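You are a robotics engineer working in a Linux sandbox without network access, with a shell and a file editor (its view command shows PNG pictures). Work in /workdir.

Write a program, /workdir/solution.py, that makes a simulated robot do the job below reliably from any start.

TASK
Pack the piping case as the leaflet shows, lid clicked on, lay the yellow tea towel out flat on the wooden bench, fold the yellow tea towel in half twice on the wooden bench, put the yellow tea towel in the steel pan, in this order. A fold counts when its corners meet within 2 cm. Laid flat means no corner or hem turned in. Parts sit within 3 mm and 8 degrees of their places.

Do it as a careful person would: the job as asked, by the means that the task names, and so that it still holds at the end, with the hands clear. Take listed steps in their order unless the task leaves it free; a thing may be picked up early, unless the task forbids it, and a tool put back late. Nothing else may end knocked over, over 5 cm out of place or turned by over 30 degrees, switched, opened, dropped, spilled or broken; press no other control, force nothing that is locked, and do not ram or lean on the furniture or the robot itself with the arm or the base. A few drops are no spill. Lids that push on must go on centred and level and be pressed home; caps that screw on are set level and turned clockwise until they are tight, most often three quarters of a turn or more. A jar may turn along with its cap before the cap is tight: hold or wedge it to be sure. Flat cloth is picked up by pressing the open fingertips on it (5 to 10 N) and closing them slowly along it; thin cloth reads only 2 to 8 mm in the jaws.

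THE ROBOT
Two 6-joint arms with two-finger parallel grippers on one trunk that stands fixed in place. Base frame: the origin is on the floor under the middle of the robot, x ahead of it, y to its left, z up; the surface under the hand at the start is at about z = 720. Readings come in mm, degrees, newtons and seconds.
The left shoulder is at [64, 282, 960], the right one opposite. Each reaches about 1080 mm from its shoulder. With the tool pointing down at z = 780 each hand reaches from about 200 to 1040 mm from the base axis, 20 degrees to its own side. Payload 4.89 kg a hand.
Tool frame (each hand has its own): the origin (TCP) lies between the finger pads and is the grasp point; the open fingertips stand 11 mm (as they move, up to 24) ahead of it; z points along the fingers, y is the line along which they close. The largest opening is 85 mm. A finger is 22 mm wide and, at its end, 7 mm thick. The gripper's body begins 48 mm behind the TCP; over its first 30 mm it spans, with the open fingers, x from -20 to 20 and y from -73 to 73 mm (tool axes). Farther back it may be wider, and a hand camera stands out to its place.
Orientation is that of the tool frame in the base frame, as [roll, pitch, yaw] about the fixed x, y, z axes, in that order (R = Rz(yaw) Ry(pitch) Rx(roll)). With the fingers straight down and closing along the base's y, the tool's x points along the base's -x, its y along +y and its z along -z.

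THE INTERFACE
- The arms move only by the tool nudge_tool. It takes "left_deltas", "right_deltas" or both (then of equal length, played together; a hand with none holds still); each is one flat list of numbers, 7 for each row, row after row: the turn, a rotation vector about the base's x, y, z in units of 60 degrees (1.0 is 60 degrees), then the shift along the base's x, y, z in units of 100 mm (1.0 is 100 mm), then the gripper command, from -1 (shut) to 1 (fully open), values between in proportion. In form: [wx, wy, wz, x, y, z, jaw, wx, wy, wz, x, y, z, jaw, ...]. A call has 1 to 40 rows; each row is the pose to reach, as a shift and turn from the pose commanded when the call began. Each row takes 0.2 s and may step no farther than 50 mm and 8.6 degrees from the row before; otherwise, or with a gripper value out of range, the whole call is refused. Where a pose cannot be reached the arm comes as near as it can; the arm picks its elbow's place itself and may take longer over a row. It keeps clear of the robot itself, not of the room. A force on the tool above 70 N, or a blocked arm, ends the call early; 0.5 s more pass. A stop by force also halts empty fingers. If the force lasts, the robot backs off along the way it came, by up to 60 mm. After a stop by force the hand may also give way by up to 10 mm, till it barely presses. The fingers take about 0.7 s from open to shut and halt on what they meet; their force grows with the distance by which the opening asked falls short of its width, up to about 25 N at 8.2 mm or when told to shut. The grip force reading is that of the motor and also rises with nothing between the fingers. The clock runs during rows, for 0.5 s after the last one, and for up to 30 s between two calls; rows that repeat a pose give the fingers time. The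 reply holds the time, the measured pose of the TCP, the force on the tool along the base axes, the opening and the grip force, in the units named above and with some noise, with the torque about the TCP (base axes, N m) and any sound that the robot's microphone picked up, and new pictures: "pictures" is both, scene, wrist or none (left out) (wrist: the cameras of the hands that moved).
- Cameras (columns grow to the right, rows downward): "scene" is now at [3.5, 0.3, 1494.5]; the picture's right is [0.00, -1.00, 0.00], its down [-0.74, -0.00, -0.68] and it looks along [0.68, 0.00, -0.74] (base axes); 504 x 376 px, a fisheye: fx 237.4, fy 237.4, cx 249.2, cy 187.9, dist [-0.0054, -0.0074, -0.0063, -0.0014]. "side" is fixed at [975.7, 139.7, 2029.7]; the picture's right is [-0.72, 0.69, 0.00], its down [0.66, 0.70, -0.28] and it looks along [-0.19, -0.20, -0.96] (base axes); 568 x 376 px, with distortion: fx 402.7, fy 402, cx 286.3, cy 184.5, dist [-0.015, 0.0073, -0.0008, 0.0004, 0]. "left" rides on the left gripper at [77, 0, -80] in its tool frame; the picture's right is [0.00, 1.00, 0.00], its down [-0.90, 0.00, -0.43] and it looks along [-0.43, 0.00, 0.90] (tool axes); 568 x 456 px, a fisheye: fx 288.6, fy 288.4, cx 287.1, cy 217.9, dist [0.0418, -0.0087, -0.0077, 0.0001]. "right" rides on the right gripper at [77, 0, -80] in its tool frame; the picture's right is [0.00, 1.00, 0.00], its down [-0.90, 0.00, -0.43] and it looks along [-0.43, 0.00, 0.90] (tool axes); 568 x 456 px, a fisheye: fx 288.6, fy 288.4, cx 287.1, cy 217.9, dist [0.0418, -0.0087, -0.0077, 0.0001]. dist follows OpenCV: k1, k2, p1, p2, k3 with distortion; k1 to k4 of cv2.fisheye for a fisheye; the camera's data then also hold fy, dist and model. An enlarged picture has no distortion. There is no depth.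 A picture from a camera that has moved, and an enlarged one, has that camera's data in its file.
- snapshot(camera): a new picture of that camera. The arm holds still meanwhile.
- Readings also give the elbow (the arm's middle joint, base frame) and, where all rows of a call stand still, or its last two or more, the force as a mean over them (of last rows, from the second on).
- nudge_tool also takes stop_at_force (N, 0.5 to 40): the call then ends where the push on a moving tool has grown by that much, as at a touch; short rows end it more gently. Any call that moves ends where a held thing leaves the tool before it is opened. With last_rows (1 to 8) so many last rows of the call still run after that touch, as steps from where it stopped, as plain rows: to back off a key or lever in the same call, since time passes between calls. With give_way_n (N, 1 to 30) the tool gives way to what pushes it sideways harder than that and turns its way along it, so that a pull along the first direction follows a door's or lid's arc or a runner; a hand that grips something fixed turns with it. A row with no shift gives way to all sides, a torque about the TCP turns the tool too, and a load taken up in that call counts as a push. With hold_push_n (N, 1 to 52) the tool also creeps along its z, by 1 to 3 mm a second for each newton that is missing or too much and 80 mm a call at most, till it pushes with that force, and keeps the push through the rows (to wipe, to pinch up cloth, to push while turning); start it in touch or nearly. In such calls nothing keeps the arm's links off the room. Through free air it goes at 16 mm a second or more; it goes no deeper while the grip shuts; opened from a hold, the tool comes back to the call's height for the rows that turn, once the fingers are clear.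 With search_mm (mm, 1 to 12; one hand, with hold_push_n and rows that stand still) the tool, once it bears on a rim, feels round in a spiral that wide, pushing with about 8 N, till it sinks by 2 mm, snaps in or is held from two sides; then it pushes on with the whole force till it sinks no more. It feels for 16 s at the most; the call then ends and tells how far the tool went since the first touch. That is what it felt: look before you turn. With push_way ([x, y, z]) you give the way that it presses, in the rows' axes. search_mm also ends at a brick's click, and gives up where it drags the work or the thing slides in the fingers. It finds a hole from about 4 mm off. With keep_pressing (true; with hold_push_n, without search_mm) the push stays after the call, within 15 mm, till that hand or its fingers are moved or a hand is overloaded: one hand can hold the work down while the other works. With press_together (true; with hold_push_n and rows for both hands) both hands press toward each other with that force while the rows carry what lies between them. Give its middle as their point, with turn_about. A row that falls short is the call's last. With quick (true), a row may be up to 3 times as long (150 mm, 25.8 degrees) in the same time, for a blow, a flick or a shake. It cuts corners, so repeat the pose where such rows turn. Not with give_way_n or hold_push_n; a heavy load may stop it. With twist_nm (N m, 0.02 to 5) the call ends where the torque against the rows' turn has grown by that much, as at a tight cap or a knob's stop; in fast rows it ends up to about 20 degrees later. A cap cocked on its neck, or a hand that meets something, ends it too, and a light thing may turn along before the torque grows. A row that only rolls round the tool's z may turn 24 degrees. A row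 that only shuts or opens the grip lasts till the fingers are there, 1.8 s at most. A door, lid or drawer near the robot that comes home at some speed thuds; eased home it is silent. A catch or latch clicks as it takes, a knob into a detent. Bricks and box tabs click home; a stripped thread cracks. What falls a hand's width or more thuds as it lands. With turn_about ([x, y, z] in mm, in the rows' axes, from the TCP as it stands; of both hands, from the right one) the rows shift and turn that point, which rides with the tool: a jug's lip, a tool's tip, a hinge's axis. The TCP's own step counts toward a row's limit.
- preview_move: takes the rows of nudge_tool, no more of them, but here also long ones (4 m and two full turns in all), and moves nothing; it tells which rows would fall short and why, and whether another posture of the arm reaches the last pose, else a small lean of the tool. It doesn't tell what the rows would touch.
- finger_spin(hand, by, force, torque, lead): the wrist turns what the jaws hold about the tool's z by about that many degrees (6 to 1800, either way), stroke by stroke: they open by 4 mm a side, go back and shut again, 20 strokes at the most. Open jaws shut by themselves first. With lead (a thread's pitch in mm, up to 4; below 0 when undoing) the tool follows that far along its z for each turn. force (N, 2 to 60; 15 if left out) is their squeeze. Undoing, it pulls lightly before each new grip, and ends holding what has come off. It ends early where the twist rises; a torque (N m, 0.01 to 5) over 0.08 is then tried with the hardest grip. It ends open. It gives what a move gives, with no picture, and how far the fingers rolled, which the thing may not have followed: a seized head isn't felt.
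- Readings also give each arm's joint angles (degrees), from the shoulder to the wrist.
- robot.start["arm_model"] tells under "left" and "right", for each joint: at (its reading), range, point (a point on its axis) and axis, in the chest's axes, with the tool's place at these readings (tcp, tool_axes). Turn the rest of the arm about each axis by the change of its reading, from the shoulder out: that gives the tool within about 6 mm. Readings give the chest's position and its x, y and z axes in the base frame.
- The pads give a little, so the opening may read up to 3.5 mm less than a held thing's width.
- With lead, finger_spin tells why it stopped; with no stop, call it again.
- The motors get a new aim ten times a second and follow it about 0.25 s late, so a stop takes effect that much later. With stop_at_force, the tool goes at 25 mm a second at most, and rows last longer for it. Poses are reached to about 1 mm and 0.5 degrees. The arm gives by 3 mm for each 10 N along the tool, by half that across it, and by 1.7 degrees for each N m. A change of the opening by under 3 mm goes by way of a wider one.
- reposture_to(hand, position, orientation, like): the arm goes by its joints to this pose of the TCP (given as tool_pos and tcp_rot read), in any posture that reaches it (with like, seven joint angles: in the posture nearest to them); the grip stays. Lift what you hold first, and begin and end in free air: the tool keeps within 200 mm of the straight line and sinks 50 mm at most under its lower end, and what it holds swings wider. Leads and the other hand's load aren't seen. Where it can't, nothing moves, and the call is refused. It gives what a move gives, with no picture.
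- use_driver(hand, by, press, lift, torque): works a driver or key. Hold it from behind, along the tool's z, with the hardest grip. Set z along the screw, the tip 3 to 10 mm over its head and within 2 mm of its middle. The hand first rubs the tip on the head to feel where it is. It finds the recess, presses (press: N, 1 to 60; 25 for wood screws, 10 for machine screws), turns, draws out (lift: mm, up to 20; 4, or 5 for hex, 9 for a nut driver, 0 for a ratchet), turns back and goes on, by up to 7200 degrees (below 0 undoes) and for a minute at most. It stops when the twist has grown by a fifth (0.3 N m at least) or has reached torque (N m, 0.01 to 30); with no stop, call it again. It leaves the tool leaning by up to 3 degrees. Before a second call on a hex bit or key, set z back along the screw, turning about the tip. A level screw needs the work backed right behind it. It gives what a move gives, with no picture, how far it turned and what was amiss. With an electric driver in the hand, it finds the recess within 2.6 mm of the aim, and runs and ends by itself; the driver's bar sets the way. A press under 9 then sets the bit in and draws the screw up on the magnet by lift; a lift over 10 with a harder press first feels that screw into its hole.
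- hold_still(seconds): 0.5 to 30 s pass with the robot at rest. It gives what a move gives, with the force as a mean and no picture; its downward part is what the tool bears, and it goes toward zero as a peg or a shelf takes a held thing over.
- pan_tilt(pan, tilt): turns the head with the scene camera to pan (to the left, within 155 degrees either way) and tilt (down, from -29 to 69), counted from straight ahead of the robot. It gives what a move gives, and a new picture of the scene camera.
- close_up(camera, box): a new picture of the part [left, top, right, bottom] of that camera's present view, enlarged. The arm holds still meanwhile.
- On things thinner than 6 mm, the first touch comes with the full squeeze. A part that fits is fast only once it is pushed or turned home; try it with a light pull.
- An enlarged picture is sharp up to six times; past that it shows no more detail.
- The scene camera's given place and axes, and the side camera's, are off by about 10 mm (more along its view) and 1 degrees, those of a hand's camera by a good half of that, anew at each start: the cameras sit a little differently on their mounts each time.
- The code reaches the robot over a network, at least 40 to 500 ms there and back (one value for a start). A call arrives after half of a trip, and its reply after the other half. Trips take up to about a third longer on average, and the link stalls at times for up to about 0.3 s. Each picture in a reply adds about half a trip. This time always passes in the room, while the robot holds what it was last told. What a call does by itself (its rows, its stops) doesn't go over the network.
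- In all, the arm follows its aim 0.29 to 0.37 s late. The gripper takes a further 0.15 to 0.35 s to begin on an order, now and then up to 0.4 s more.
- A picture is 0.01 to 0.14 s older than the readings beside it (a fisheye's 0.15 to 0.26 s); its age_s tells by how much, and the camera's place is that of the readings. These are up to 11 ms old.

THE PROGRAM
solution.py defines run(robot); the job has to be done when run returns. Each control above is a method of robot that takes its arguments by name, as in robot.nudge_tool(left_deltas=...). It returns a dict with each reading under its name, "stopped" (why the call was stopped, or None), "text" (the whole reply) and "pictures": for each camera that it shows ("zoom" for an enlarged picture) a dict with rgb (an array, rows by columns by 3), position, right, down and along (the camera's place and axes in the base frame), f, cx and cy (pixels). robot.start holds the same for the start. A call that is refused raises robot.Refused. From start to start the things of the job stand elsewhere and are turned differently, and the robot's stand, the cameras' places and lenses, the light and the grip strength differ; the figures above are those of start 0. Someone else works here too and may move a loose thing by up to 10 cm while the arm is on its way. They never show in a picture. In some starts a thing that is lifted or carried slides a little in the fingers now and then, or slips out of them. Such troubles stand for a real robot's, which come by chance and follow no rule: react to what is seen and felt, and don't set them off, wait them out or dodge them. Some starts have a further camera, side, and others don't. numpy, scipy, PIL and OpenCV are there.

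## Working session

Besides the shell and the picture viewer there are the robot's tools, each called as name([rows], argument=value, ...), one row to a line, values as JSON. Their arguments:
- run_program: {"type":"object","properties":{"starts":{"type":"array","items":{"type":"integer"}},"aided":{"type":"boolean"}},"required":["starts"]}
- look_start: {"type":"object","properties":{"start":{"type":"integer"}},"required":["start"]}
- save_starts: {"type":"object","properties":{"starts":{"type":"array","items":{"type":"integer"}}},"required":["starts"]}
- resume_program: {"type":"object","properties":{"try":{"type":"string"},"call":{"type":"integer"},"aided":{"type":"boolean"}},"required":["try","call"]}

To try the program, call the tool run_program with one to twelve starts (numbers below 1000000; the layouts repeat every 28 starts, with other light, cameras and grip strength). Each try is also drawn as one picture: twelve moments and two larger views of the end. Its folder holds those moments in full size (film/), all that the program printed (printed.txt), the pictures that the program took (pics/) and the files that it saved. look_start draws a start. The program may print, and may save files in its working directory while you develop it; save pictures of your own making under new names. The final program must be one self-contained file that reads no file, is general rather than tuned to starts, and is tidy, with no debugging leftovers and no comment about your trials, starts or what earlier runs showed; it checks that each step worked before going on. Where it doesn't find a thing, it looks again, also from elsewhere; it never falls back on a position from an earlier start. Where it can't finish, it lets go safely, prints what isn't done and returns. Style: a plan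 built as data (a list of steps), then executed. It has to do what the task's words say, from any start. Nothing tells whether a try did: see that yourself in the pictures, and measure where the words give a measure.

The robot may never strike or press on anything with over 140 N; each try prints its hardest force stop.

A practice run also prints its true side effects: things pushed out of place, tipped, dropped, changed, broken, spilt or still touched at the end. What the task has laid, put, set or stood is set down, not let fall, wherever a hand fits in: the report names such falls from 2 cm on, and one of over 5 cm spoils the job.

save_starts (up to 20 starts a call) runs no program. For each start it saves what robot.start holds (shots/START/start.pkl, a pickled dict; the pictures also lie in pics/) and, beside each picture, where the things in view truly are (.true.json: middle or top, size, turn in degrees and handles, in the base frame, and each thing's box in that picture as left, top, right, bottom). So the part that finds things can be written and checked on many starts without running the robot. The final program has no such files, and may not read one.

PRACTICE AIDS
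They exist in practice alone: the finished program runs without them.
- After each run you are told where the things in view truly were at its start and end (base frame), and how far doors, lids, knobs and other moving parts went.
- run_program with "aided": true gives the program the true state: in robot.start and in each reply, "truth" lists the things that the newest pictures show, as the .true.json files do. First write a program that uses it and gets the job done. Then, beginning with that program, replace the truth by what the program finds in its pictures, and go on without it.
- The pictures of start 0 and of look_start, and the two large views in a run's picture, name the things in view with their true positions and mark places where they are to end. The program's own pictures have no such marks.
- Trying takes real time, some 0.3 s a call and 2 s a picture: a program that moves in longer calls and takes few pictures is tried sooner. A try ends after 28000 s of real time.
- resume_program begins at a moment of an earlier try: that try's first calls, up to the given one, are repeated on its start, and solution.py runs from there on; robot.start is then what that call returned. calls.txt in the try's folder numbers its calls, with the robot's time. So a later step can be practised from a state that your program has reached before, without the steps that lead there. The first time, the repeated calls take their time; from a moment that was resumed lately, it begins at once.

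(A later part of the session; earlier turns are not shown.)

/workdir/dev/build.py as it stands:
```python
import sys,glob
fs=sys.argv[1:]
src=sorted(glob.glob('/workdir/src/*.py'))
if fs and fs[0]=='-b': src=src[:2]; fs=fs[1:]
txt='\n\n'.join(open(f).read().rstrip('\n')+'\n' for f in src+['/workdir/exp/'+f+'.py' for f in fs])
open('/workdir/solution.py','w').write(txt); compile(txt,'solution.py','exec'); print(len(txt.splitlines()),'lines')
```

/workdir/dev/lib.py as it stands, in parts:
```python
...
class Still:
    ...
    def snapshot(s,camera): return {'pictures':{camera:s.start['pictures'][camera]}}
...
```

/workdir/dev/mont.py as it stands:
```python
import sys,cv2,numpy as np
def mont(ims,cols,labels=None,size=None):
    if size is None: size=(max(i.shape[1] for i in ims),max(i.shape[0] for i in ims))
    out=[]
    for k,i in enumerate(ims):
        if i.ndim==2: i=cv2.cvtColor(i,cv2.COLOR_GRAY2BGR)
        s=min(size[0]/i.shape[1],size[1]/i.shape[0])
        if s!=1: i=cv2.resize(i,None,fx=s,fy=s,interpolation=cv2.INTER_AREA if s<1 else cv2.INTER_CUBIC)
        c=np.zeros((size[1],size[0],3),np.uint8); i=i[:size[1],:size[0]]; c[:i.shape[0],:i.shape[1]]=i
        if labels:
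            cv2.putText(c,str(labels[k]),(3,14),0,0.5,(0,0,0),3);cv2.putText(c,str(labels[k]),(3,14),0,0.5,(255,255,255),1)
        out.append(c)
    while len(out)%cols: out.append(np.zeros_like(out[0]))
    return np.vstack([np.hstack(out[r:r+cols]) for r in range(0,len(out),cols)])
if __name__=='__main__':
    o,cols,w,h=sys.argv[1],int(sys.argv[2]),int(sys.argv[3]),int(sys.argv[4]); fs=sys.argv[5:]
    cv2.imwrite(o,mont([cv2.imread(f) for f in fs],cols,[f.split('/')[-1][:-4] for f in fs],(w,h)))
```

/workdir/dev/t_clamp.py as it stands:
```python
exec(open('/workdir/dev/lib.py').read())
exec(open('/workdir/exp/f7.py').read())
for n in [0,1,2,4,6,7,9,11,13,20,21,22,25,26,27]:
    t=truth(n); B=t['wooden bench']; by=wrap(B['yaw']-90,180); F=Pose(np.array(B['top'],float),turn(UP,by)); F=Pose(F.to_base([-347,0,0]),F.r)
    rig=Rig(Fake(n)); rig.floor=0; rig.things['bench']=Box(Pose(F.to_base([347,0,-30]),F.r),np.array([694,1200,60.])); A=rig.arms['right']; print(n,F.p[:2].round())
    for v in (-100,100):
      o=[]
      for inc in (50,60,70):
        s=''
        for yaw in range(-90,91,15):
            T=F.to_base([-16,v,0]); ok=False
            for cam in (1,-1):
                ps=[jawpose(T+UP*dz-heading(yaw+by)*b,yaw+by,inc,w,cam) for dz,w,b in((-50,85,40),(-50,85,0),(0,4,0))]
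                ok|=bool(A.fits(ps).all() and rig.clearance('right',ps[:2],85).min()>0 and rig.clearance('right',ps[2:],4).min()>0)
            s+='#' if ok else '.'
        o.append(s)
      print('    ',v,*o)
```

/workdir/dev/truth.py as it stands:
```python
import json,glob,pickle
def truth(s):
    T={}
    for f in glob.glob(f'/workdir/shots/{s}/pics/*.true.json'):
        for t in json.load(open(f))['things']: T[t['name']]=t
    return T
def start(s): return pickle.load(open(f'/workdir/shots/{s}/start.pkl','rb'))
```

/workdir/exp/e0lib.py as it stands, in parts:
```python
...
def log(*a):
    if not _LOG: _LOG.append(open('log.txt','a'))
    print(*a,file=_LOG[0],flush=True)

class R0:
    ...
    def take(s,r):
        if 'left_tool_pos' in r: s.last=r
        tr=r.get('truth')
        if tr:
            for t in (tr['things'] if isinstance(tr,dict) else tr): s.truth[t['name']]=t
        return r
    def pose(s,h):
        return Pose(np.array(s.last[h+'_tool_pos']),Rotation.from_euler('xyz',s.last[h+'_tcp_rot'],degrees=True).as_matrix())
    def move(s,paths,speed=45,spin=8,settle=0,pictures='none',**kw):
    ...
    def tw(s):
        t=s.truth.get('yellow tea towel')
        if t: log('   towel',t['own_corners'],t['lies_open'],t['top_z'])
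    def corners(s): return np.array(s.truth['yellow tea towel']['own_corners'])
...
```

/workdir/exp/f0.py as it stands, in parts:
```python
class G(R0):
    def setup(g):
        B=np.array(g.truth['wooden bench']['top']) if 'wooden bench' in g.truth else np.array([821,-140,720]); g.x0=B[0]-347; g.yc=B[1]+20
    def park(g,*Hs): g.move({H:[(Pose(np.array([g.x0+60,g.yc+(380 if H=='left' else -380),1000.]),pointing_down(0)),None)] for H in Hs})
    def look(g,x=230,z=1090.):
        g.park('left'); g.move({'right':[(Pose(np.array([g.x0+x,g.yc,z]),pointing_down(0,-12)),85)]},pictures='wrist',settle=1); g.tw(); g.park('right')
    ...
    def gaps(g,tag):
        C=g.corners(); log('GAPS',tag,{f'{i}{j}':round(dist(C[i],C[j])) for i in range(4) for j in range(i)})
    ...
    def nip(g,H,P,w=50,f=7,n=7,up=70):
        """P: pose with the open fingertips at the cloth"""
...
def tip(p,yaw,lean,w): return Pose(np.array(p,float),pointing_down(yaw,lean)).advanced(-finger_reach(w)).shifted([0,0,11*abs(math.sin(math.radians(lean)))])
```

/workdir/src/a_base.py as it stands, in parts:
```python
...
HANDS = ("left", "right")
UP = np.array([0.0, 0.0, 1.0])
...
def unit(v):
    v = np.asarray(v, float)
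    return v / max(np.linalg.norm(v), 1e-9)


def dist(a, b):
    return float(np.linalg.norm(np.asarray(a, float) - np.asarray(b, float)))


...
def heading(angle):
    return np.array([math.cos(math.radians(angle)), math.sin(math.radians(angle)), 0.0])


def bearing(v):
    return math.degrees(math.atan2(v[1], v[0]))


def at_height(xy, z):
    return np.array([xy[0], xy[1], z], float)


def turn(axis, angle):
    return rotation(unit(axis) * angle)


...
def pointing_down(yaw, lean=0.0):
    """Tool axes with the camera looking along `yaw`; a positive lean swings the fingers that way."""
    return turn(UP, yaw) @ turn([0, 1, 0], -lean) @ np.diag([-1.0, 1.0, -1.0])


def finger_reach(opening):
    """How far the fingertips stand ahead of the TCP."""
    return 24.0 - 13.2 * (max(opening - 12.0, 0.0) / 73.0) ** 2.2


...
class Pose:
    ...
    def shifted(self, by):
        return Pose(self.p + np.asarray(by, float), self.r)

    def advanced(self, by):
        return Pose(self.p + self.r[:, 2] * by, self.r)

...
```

```bash
cd /workdir
cat > exp/f8.py <<'EOF'
def run(robot):
    g=G(robot); g.setup(); H='right'; g.take(robot.snapshot(camera='right')); S=g.corners().mean(0); g.tw()
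    n=np.array([0,-1.,0]); t=np.array([1.,0,0]); W=64
    A=at_height(S+t*30+n*(W-9),724)          # inner fingertip
    def K(w,dz=0):
        lean=min(math.degrees(math.atan(4.5/(w+7))),12); r=turn(np.cross(UP,n),-lean)@pointing_down(0); y=r[:,1]*np.sign(r[:,1]@n)
        return Pose(A+UP*dz-y*w/2-r[:,2]*finger_reach(w),r)
    g.move({H:[(K(W,70),W),(K(W,14),W,2)]})
    g.move({H:[(K(W,-8),W)]},speed=3,stop_at_force=3,pictures='wrist'); d=g.pose(H).p[2]-K(W).p[2]; log('dz',d)
    # the push holder keeps the height; rows give only the sideways part
    def Kf(w): q=K(w); return Pose(at_height(q.p,g0),q.r)
    g0=g.pose(H).p[2]
    g.move({H:[(Kf(W),W,2)]+[(Kf(w),w) for w in np.linspace(W,36,6)[1:]]},hold_push_n=6,push_way=[0,0,-1],pictures='wrist'); g.tw()
    g0=g.pose(H).p[2]
    g.move({H:[(Kf(w),w) for w in np.linspace(36,12,5)[1:]]},hold_push_n=6,push_way=[0,0,-1])
    r=g.move({H:[(None,0,1)]},pictures='wrist'); g.tw()
    Q=g.pose(H); r=g.move({H:[(Q.shifted([0,0,35]),0)]},speed=10,pictures='wrist'); g.tw()
    b=unit(150*t+200*n); Q=Pose(Q.p,pointing_down(0))
    g.move({H:[(Q.shifted(b*x+UP*z),0) for x,z in [(40,110),(80,180),(90,255)]]},speed=20,settle=2,pictures='both'); g.tw()
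    pan=np.array([787,-484,724.]); a=heading(14); l=heading(104); R=pointing_down(104); d=-unit(200*a+150*l); E=pan-a*100-l*75+a*35+l*30
    def pp(x,z): return Pose(E+d*x+UP*(z+24),R)
    g.move({H:[(pp(-205,260),0),(pp(-205,205),0)]},speed=20,settle=3,pictures='both'); g.tw()
    g.move({H:[(pp(x,z),0) for x,z in [(-185,170),(-140,135),(-60,60),(-20,25),(0,12)]]},speed=18,pictures='both'); g.tw()
    g.move({H:[(None,40,1),(g.pose(H).shifted(d*5+UP*80),40)]},speed=20)
    g.move({H:[(Pose(pan+[-70,0,260],pointing_down(14,-12)),85)]},settle=1,pictures='wrist'); g.tw(); g.gaps('pan')
EOF
python dev/build.py -b e0lib f0 f8; python - <<'EOF'
exec(open('/workdir/dev/lib.py').read())
n=np.array([0,-1.,0]); r=turn(np.cross(UP,n),-5)@pointing_down(0); y=r[:,1]*np.sign(r[:,1]@n); print(y)   # toward inner finger: must rise
EOF
```

```text
356 lines
[-0.         -0.9961947   0.08715574]
```

resume_program(try="020_start13", call=78, aided=true)

```text
start 13: the program ran to its end; ended at 311 s after 12 calls; force stops 0; side effects: none; picture: runs/021_start13/film.png
truly, at the start (base frame, mm): piping case middle [552.0, 223.0, 736.0], turned -90.0 degrees; red piping tip middle [757.0, 361.0, 741.0], turned 2.0 degrees; orange piping tip middle [826.0, 347.0, 741.0], turned -91.0 degrees; yellow piping tip middle [762.0, 127.0, 749.0], turned -27.0 degrees; green piping tip middle [697.0, -25.0, 741.0], turned 30.0 degrees; teal piping tip middle [679.0, 133.0, 749.0], turned 14.0 degrees; blue piping tip middle [736.0, 350.0, 730.0], turned 66.0 degrees; purple piping tip middle [693.0, 369.0, 741.0], turned 104.0 degrees; pink piping tip middle [827.0, 39.0, 741.0], turned 30.0 degrees; brown piping tip middle [694.0, 210.0, 749.0], turned -112.0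 degrees; case lid middle [848.0, 195.0, 769.0], turned -90.0 degrees; yellow tea towel middle [781.0, -98.0, 744.0], its own corners [[773.0, -57.0, 722.0], [696.0, -143.0, 722.0], [718.0, -148.0, 773.0], [906.0, -3.0, 721.0]], 25% lying open; wooden bench top [820.0, -140.0, 720.0], turned 90.0 degrees; towel pan top [787.0, -484.0, 724.0], turned -76.0 degrees; black pastry board middle [788.0, 195.0, 724.0], turned -90.0 degrees
truly, at the end (base frame, mm): piping case middle [552.0, 223.0, 736.0], turned -90.0 degrees; red piping tip middle [757.0, 361.0, 741.0], turned 2.0 degrees; orange piping tip middle [826.0, 347.0, 741.0], turned -91.0 degrees; yellow piping tip middle [762.0, 127.0, 749.0], turned -27.0 degrees; green piping tip middle [531.0, 420.0, 741.0], turned 34.0 degrees; teal piping tip middle [679.0, 133.0, 749.0], turned 14.0 degrees; blue piping tip middle [736.0, 350.0, 730.0], turned 66.0 degrees; purple piping tip middle [693.0, 369.0, 741.0], turned 104.0 degrees; pink piping tip middle [579.0, 420.0, 741.0], turned 32.0 degrees; brown piping tip middle [694.0, 210.0, 749.0], turned -112.0 degrees; case lid middle [848.0, 198.0, 769.0], turned -90.0 degrees; yellow tea towel middle [780.0, -482.0, 731.0], its own corners [[716.0, -574.0, 725.0], [713.0, -566.0, 725.0], [712.0, -583.0, 725.0], [717.0, -584.0, 731.0]], 26% lying open; wooden bench top [820.0, -140.0, 720.0], turned 90.0 degrees; towel pan top [787.0, -484.0, 724.0], turned -76.0 degrees; steel pan middle [787.0, -484.0, 740.0], turned -76.0 degrees; black pastry board middle [788.0, 195.0, 724.0], turned -90.0 degrees
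```

```bash
cd /workdir; cat runs/021_start13/log.txt | cut -c1-150; ls runs/021_start13/pics | tail -30 | grep png | tr '\n' ' '
```

```text
   towel [[522.0, -26.0, 722.0], [528.0, -28.0, 721.0], [514.0, -21.0, 724.0], [512.0, -26.0, 724.0]] 0.26 741.0
[278.3 +3.0 real 2.8] r [547.8, -46.9, 755.3] F[0.3, 0.2, 0.3] w64.9 g0.3  []
[280.5 +2.2 real 7.3] r [547.3, -46.9, 740.1] F[-0.4, 0.1, 1.8] w64.9 g0.3 stopped in row 7 (right hand): the force on the tool changed by as muc []
dz 0.4181455620341694
[282.9 +2.4 real 11.8] r [548.4, -57.5, 745.1] F[-0.2, 3.7, 8.0] w36.1 g1.3  []
   towel [[524.0, -43.0, 721.0], [530.0, -44.0, 721.0], [516.0, -38.0, 725.0], [514.0, -40.0, 727.0]] 0.25 744.0
[285.4 +2.5 real 12.6] r [548.9, -69.8, 746.1] F[-0.8, 1.9, 7.0] w13.9 g7.5  []
[287.2 +1.8 real 10.0] r [549.2, -70.3, 746.1] F[-0.82, 1.55, 6.98] w12.5 g23.4  []
   towel [[525.0, -70.0, 722.0], [530.0, -70.0, 721.0], [519.0, -60.0, 723.0], [517.0, -64.0, 729.0]] 0.24 747.0
[289.1 +1.9 real 7.4] r [548.7, -70.8, 778.3] F[0.0, -0.8, -0.4] w11.8 g23.3  []
   towel [[524.0, -71.0, 755.0], [530.0, -70.0, 749.0], [518.0, -61.0, 755.0], [516.0, -65.0, 760.0]] 0.24 778.0
[293.3 +4.2 real 17.3] r [602.8, -142.5, 1001.3] F[-0.05, 0.11, 0.22] w8.5 g14.3  []
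   towel [[578.0, -138.0, 979.0], [584.0, -137.0, 972.0], [568.0, -130.0, 997.0], [571.0, -132.0, 984.0]] 0.1 1010.0
[299.4 +6.1 real 22.4] r [864.2, -383.5, 953.6] F[0.01, -0.12, -0.61] w7.6 g12.0  []
   towel [[867.0, -410.0, 930.0], [864.0, -402.0, 924.0], [864.0, -419.0, 952.0], [861.0, -416.0, 938.0]] 0.1 963.0
[304.4 +5.0 real 23.0] r [733.9, -544.3, 759.0] F[-0.8, 0.8, 0.4] w7.6 g11.9  []
   towel [[736.0, -571.0, 736.0], [734.0, -563.0, 729.0], [732.0, -580.0, 757.0], [730.0, -578.0, 744.0]] 0.24 768.0
[307.4 +3.0 real 9.8] r [731.7, -548.0, 842.2] F[-0.3, 0.4, 0.3] w40.8 g0.0  []
[310.9 +3.5 real 3.7] r [718.0, -485.5, 981.6] F[-0.2, 0.6, 0.4] w84.9 g0.1  []
   towel [[716.0, -574.0, 725.0], [713.0, -566.0, 725.0], [712.0, -583.0, 725.0], [717.0, -584.0, 731.0]] 0.26 753.0
GAPS pan {'10': 9, '20': 10, '21': 17, '30': 12, '31': 19, '32': 8}
109_right.png 111_right.png 113_right.png 114_right.png 116_right.png 117_right.png 118_right.png 118_scene.png 119_right.png 119_scene.png 120_right.png 120_scene.png 122_right.png 
```

```bash
cd /workdir
P=runs/021_start13/pics; python - <<'EOF'
from PIL import Image
P='runs/021_start13/pics/'
Image.open(P+'118_scene.png').crop((220,90,380,220)).resize((568,456),Image.BICUBIC).save('view/b.png')
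EOF
python dev/mont.py view/a.png 3 568 456 $P/113_right.png $P/116_right.png view/b.png $P/119_right.png $P/120_right.png $P/122_right.png
```

```text
(no output)
```

View /workdir/view/a.png

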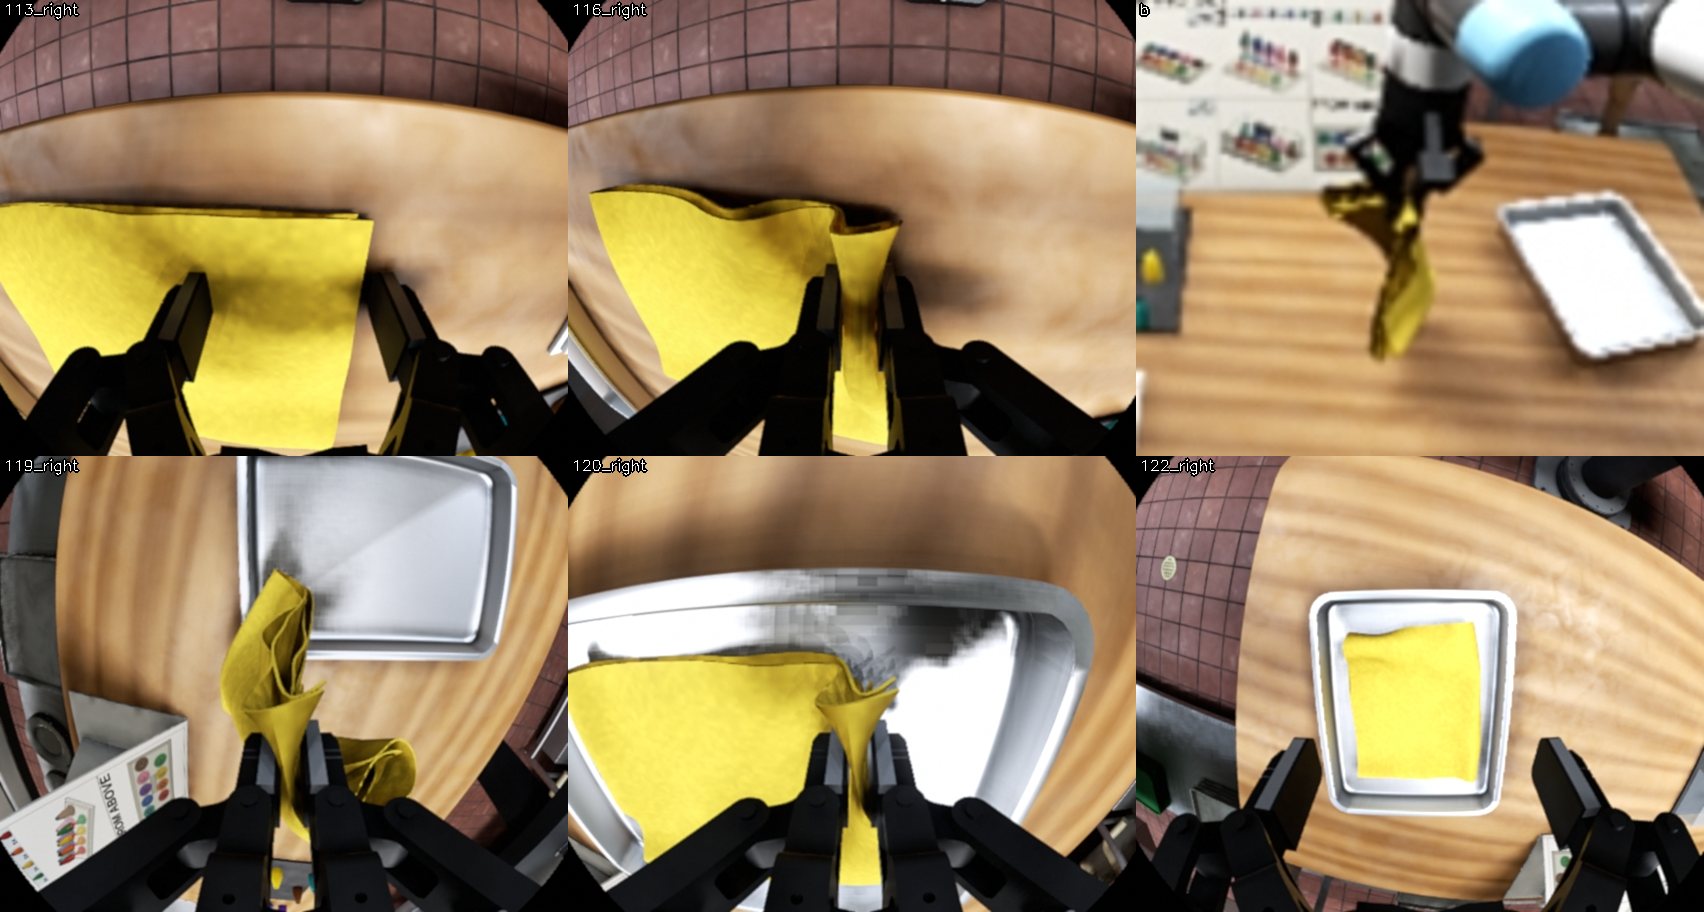

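```bash
cd /workdir
cat > exp/f9.py <<'EOF'
def run(robot):
    g=G(robot); g.setup(); x0,yc=473,-120
    g.park('left','right'); g.take(robot.snapshot(camera='scene'))
    for kind in 'abd':
        log('=====',kind)
        C=g.corners(); o=np.argsort(C[:,0]); a,b=sorted(o[:2],key=lambda i:-C[i,1]); e=unit((C[a]-C[b])*[1,1,0]); f=np.cross(e,UP); P={}
        for H,c,s in(('left',C[a],1),('right',C[b],-1)):
            inn=-e*s; c=at_height(c,721)
            for k in range(3):
                w=44+4*k
                if kind=='a': p=c+inn*(6+w/2)+f*(13+2*k); yaw=bearing(f)
                if kind=='b': p=c+unit(inn+f)*(10+w/2); yaw=bearing(f)+45*s
                if kind=='d': p=c+unit(inn+f)*(32+3*k); yaw=bearing(f)-45*s
                P[H]=g.nip(H,tip(p,yaw,0,w),w,up=70 if k==0 else 20)
                if g.last[H+'_gripper_width']>0.8: break
                g.move({H:[(g.pose(H).shifted([0,0,25]),0)]})
        h=dist(P['left'].p,P['right'].p)/2-4; R={H:turn(UP,-bearing(f))@P[H].r for H in HANDS}
        def both(path,h,**kw): return g.move({H:[(Pose(np.array([x0+x,yc+s*h,720.+z]),turn([0,1,0],-l)@R[H]).advanced(-24),0) for x,z,l in path] for H,s in(('left',1),('right',-1))},**kw)
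        both([(70,60,0),(140,280,0),(110,400,0),(-35,415,0)],h,speed=40)
        g.move({H:[(g.pose(H).shifted([0,25*s,0]),0)] for H,s in(('left',1),('right',-1))},speed=3,stop_at_force=1.2,pictures='scene')
        h=(g.pose('left').advanced(24).p[1]-g.pose('right').advanced(24).p[1])/2-2; log('half',h)
        both([(-30,130,0),(100,50,0),(380,22,0),(405,8,0)],h,speed=35,pictures='wrist'); g.tw()
        g.move({H:[(None,30,1),(g.pose(H).shifted([10,0,70]),30)] for H in HANDS},speed=20); g.look(); g.gaps('flat')
EOF
python dev/build.py -b e0lib f0 f9
```

```text
354 lines
```

resume_program(try="008_start13", call=32, aided=true)

```text
start 13: the program crashed; ended at 198 s after 28 calls; force stops 0; side effects: none; picture: runs/022_start13/film.png
truly, at the start (base frame, mm): piping case middle [552.0, 223.0, 736.0], turned -90.0 degrees; red piping tip middle [757.0, 361.0, 741.0], turned 2.0 degrees; orange piping tip middle [826.0, 347.0, 741.0], turned -91.0 degrees; yellow piping tip middle [762.0, 127.0, 749.0], turned -27.0 degrees; green piping tip middle [697.0, -25.0, 741.0], turned 30.0 degrees; teal piping tip middle [679.0, 133.0, 749.0], turned 14.0 degrees; blue piping tip middle [736.0, 350.0, 730.0], turned 66.0 degrees; purple piping tip middle [693.0, 369.0, 741.0], turned 104.0 degrees; pink piping tip middle [827.0, 39.0, 741.0], turned 30.0 degrees; brown piping tip middle [694.0, 210.0, 749.0], turned -112.0 degrees; case lid middle [848.0, 195.0, 769.0], turned -90.0 degrees; yellow tea towel middle [781.0, -98.0, 744.0], its own corners [[773.0, -57.0, 722.0], [696.0, -143.0, 722.0], [718.0, -148.0, 773.0], [906.0, -3.0, 721.0]], 25% lying open; wooden bench top [820.0, -140.0, 720.0], turned 90.0 degrees; towel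 pan top [787.0, -484.0, 724.0], turned -76.0 degrees; black pastry board middle [788.0, 195.0, 724.0], turned -90.0 degrees
truly, at the end (base frame, mm): piping case middle [552.0, 223.0, 736.0], turned -90.0 degrees; red piping tip middle [757.0, 361.0, 741.0], turned 2.0 degrees; orange piping tip middle [826.0, 347.0, 741.0], turned -91.0 degrees; yellow piping tip middle [762.0, 127.0, 749.0], turned -27.0 degrees; green piping tip middle [531.0, 420.0, 741.0], turned 34.0 degrees; teal piping tip middle [679.0, 133.0, 749.0], turned 14.0 degrees; blue piping tip middle [736.0, 350.0, 730.0], turned 66.0 degrees; purple piping tip middle [693.0, 369.0, 741.0], turned 104.0 degrees; pink piping tip middle [579.0, 420.0, 741.0], turned 32.0 degrees; brown piping tip middle [694.0, 210.0, 749.0], turned -112.0 degrees; case lid middle [848.0, 198.0, 769.0], turned -90.0 degrees; yellow tea towel middle [764.0, -136.0, 722.0], its own corners [[546.0, -18.0, 721.0], [874.0, 43.0, 722.0], [829.0, -252.0, 725.0], [607.0, -326.0, 721.0]], 80% lying open; wooden bench top [820.0, -140.0, 720.0], turned 90.0 degrees; towel pan top [787.0, -484.0, 724.0], turned -76.0 degrees; piping case leaflet middle [1045.0, -10.0, 853.0], turned -87.0 degrees; black pastry board middle [788.0, 195.0, 724.0], turned -90.0 degrees
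Traceback (most recent call last):
  File "solution.py", line 354, in run
    g.move({H:[(None,30,1),(g.pose(H).shifted([10,0,70]),30)] for H in HANDS},speed=20); g.look(); g.gaps('flat')
    ~~~~~~^^^^^^^^^^^^^^^^^^^^^^^^^^^^^^^^^^^^^^^^^^^^^^^^^^^^^^^^^^^^^^^^^^^^^^^^^^^^^
  File "solution.py", line 243, in move
    if 'out of reach' in r['text']: raise Failed('reach')
                                    ^^^^^^^^^^^^^^^^^^^^^
<run_path>.Failed: reach
```

```bash
cd /workdir; grep -v "g0\.[0-9]" runs/022_start13/log.txt | cut -c1-150; ls runs/022_start13/pics | tail -40 | grep png | tr '\n' ' '
```

```text
===== a
[133.8 +4.0 real 9.3] l [545.5, -12.3, 745.6] F[0.36, 0.07, 7.06] w6.1 g5.8  []
[135.3 +1.5 real 4.4] l [545.6, -12.1, 745.7] F[-0.9, 1.6, 8.4] w2.3 g25.0  []
[140.9 +2.1 real 5.0] r [571.5, -274.7, 743.5] F[0.2, 0.1, 0.4] w44.3 g1.0 stopped in row 6 (right hand): the force on the tool changed by as muc []
[145.2 +4.3 real 9.3] r [571.4, -273.3, 745.8] F[-0.32, 1.04, 6.84] w7.8 g1.3  []
[151.1 +5.9 real 15.4] r [571.4, -273.7, 745.6] F[-1.0, -0.3, 5.9] w0.0 g7.8  []
[154.2 +1.5 real 3.1] r [571.4, -274.0, 745.6] F[-0.7, -0.3, 2.4] w0.0 g20.6  []
[155.3 +1.1 real 3.0] r [570.7, -273.0, 768.3] F[0.7, 0.1, 0.0] w0.0 g20.4  []
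[162.5 +3.5 real 8.1] r [574.1, -270.8, 745.9] F[-0.41, 1.47, 7.87] w8.1 g2.6  []
[168.4 +5.9 real 13.5] r [574.1, -270.8, 745.9] F[1.0, 0.3, 7.6] w8.1 g2.7  []
[171.7 +1.5 real 3.8] r [573.2, -271.6, 745.7] F[0.7, 1.4, 2.7] w0.0 g20.5  []
[173.0 +1.3 real 3.6] r [571.1, -271.7, 764.9] F[-0.2, 0.2, 0.6] w0.0 g20.2 stopped in row 1 (right hand): the held thing left the tool; the comma []
[180.7 +4.3 real 11.1] r [575.3, -267.6, 745.4] F[-0.54, 2.82, 7.88] w8.8 g2.2  []
[183.6 +2.9 real 7.4] r [575.4, -267.2, 745.4] F[-2.0, 3.1, 8.2] w2.5 g25.2  []
[187.7 +4.1 real 10.4] l [437.7, 5.4, 1156.8] F[0.7, -4.2, -0.7] w2.3 g25.0 r [436.9, -246.8, 1154.1] F[0.7, 3.2, -0.2] w2.5 g24.9  []
[189.2 +1.5 real 4.4] l [437.2, 7.7, 1158.8] F[0.3, -3.9, 0.4] w2.3 g25.0 r [436.2, -247.4, 1154.8] F[-1.0, 3.4, -0.1] w2.5 g25.2 stopped in row 3 (ri
half 125.36129288015044
[195.0 +5.8 real 20.2] l [879.2, 4.6, 754.6] F[0.6, -3.0, 0.2] w2.3 g24.7 r [877.7, -246.0, 752.0] F[-1.1, 3.5, 1.3] w2.5 g24.4  []
   towel [[546.0, -17.0, 721.0], [875.0, 22.0, 726.0], [831.0, -237.0, 744.0], [606.0, -326.0, 721.0]] 0.78 747.0
048_right.png 051_scene.png 081_scene.png 082_left.png 082_right.png 
```

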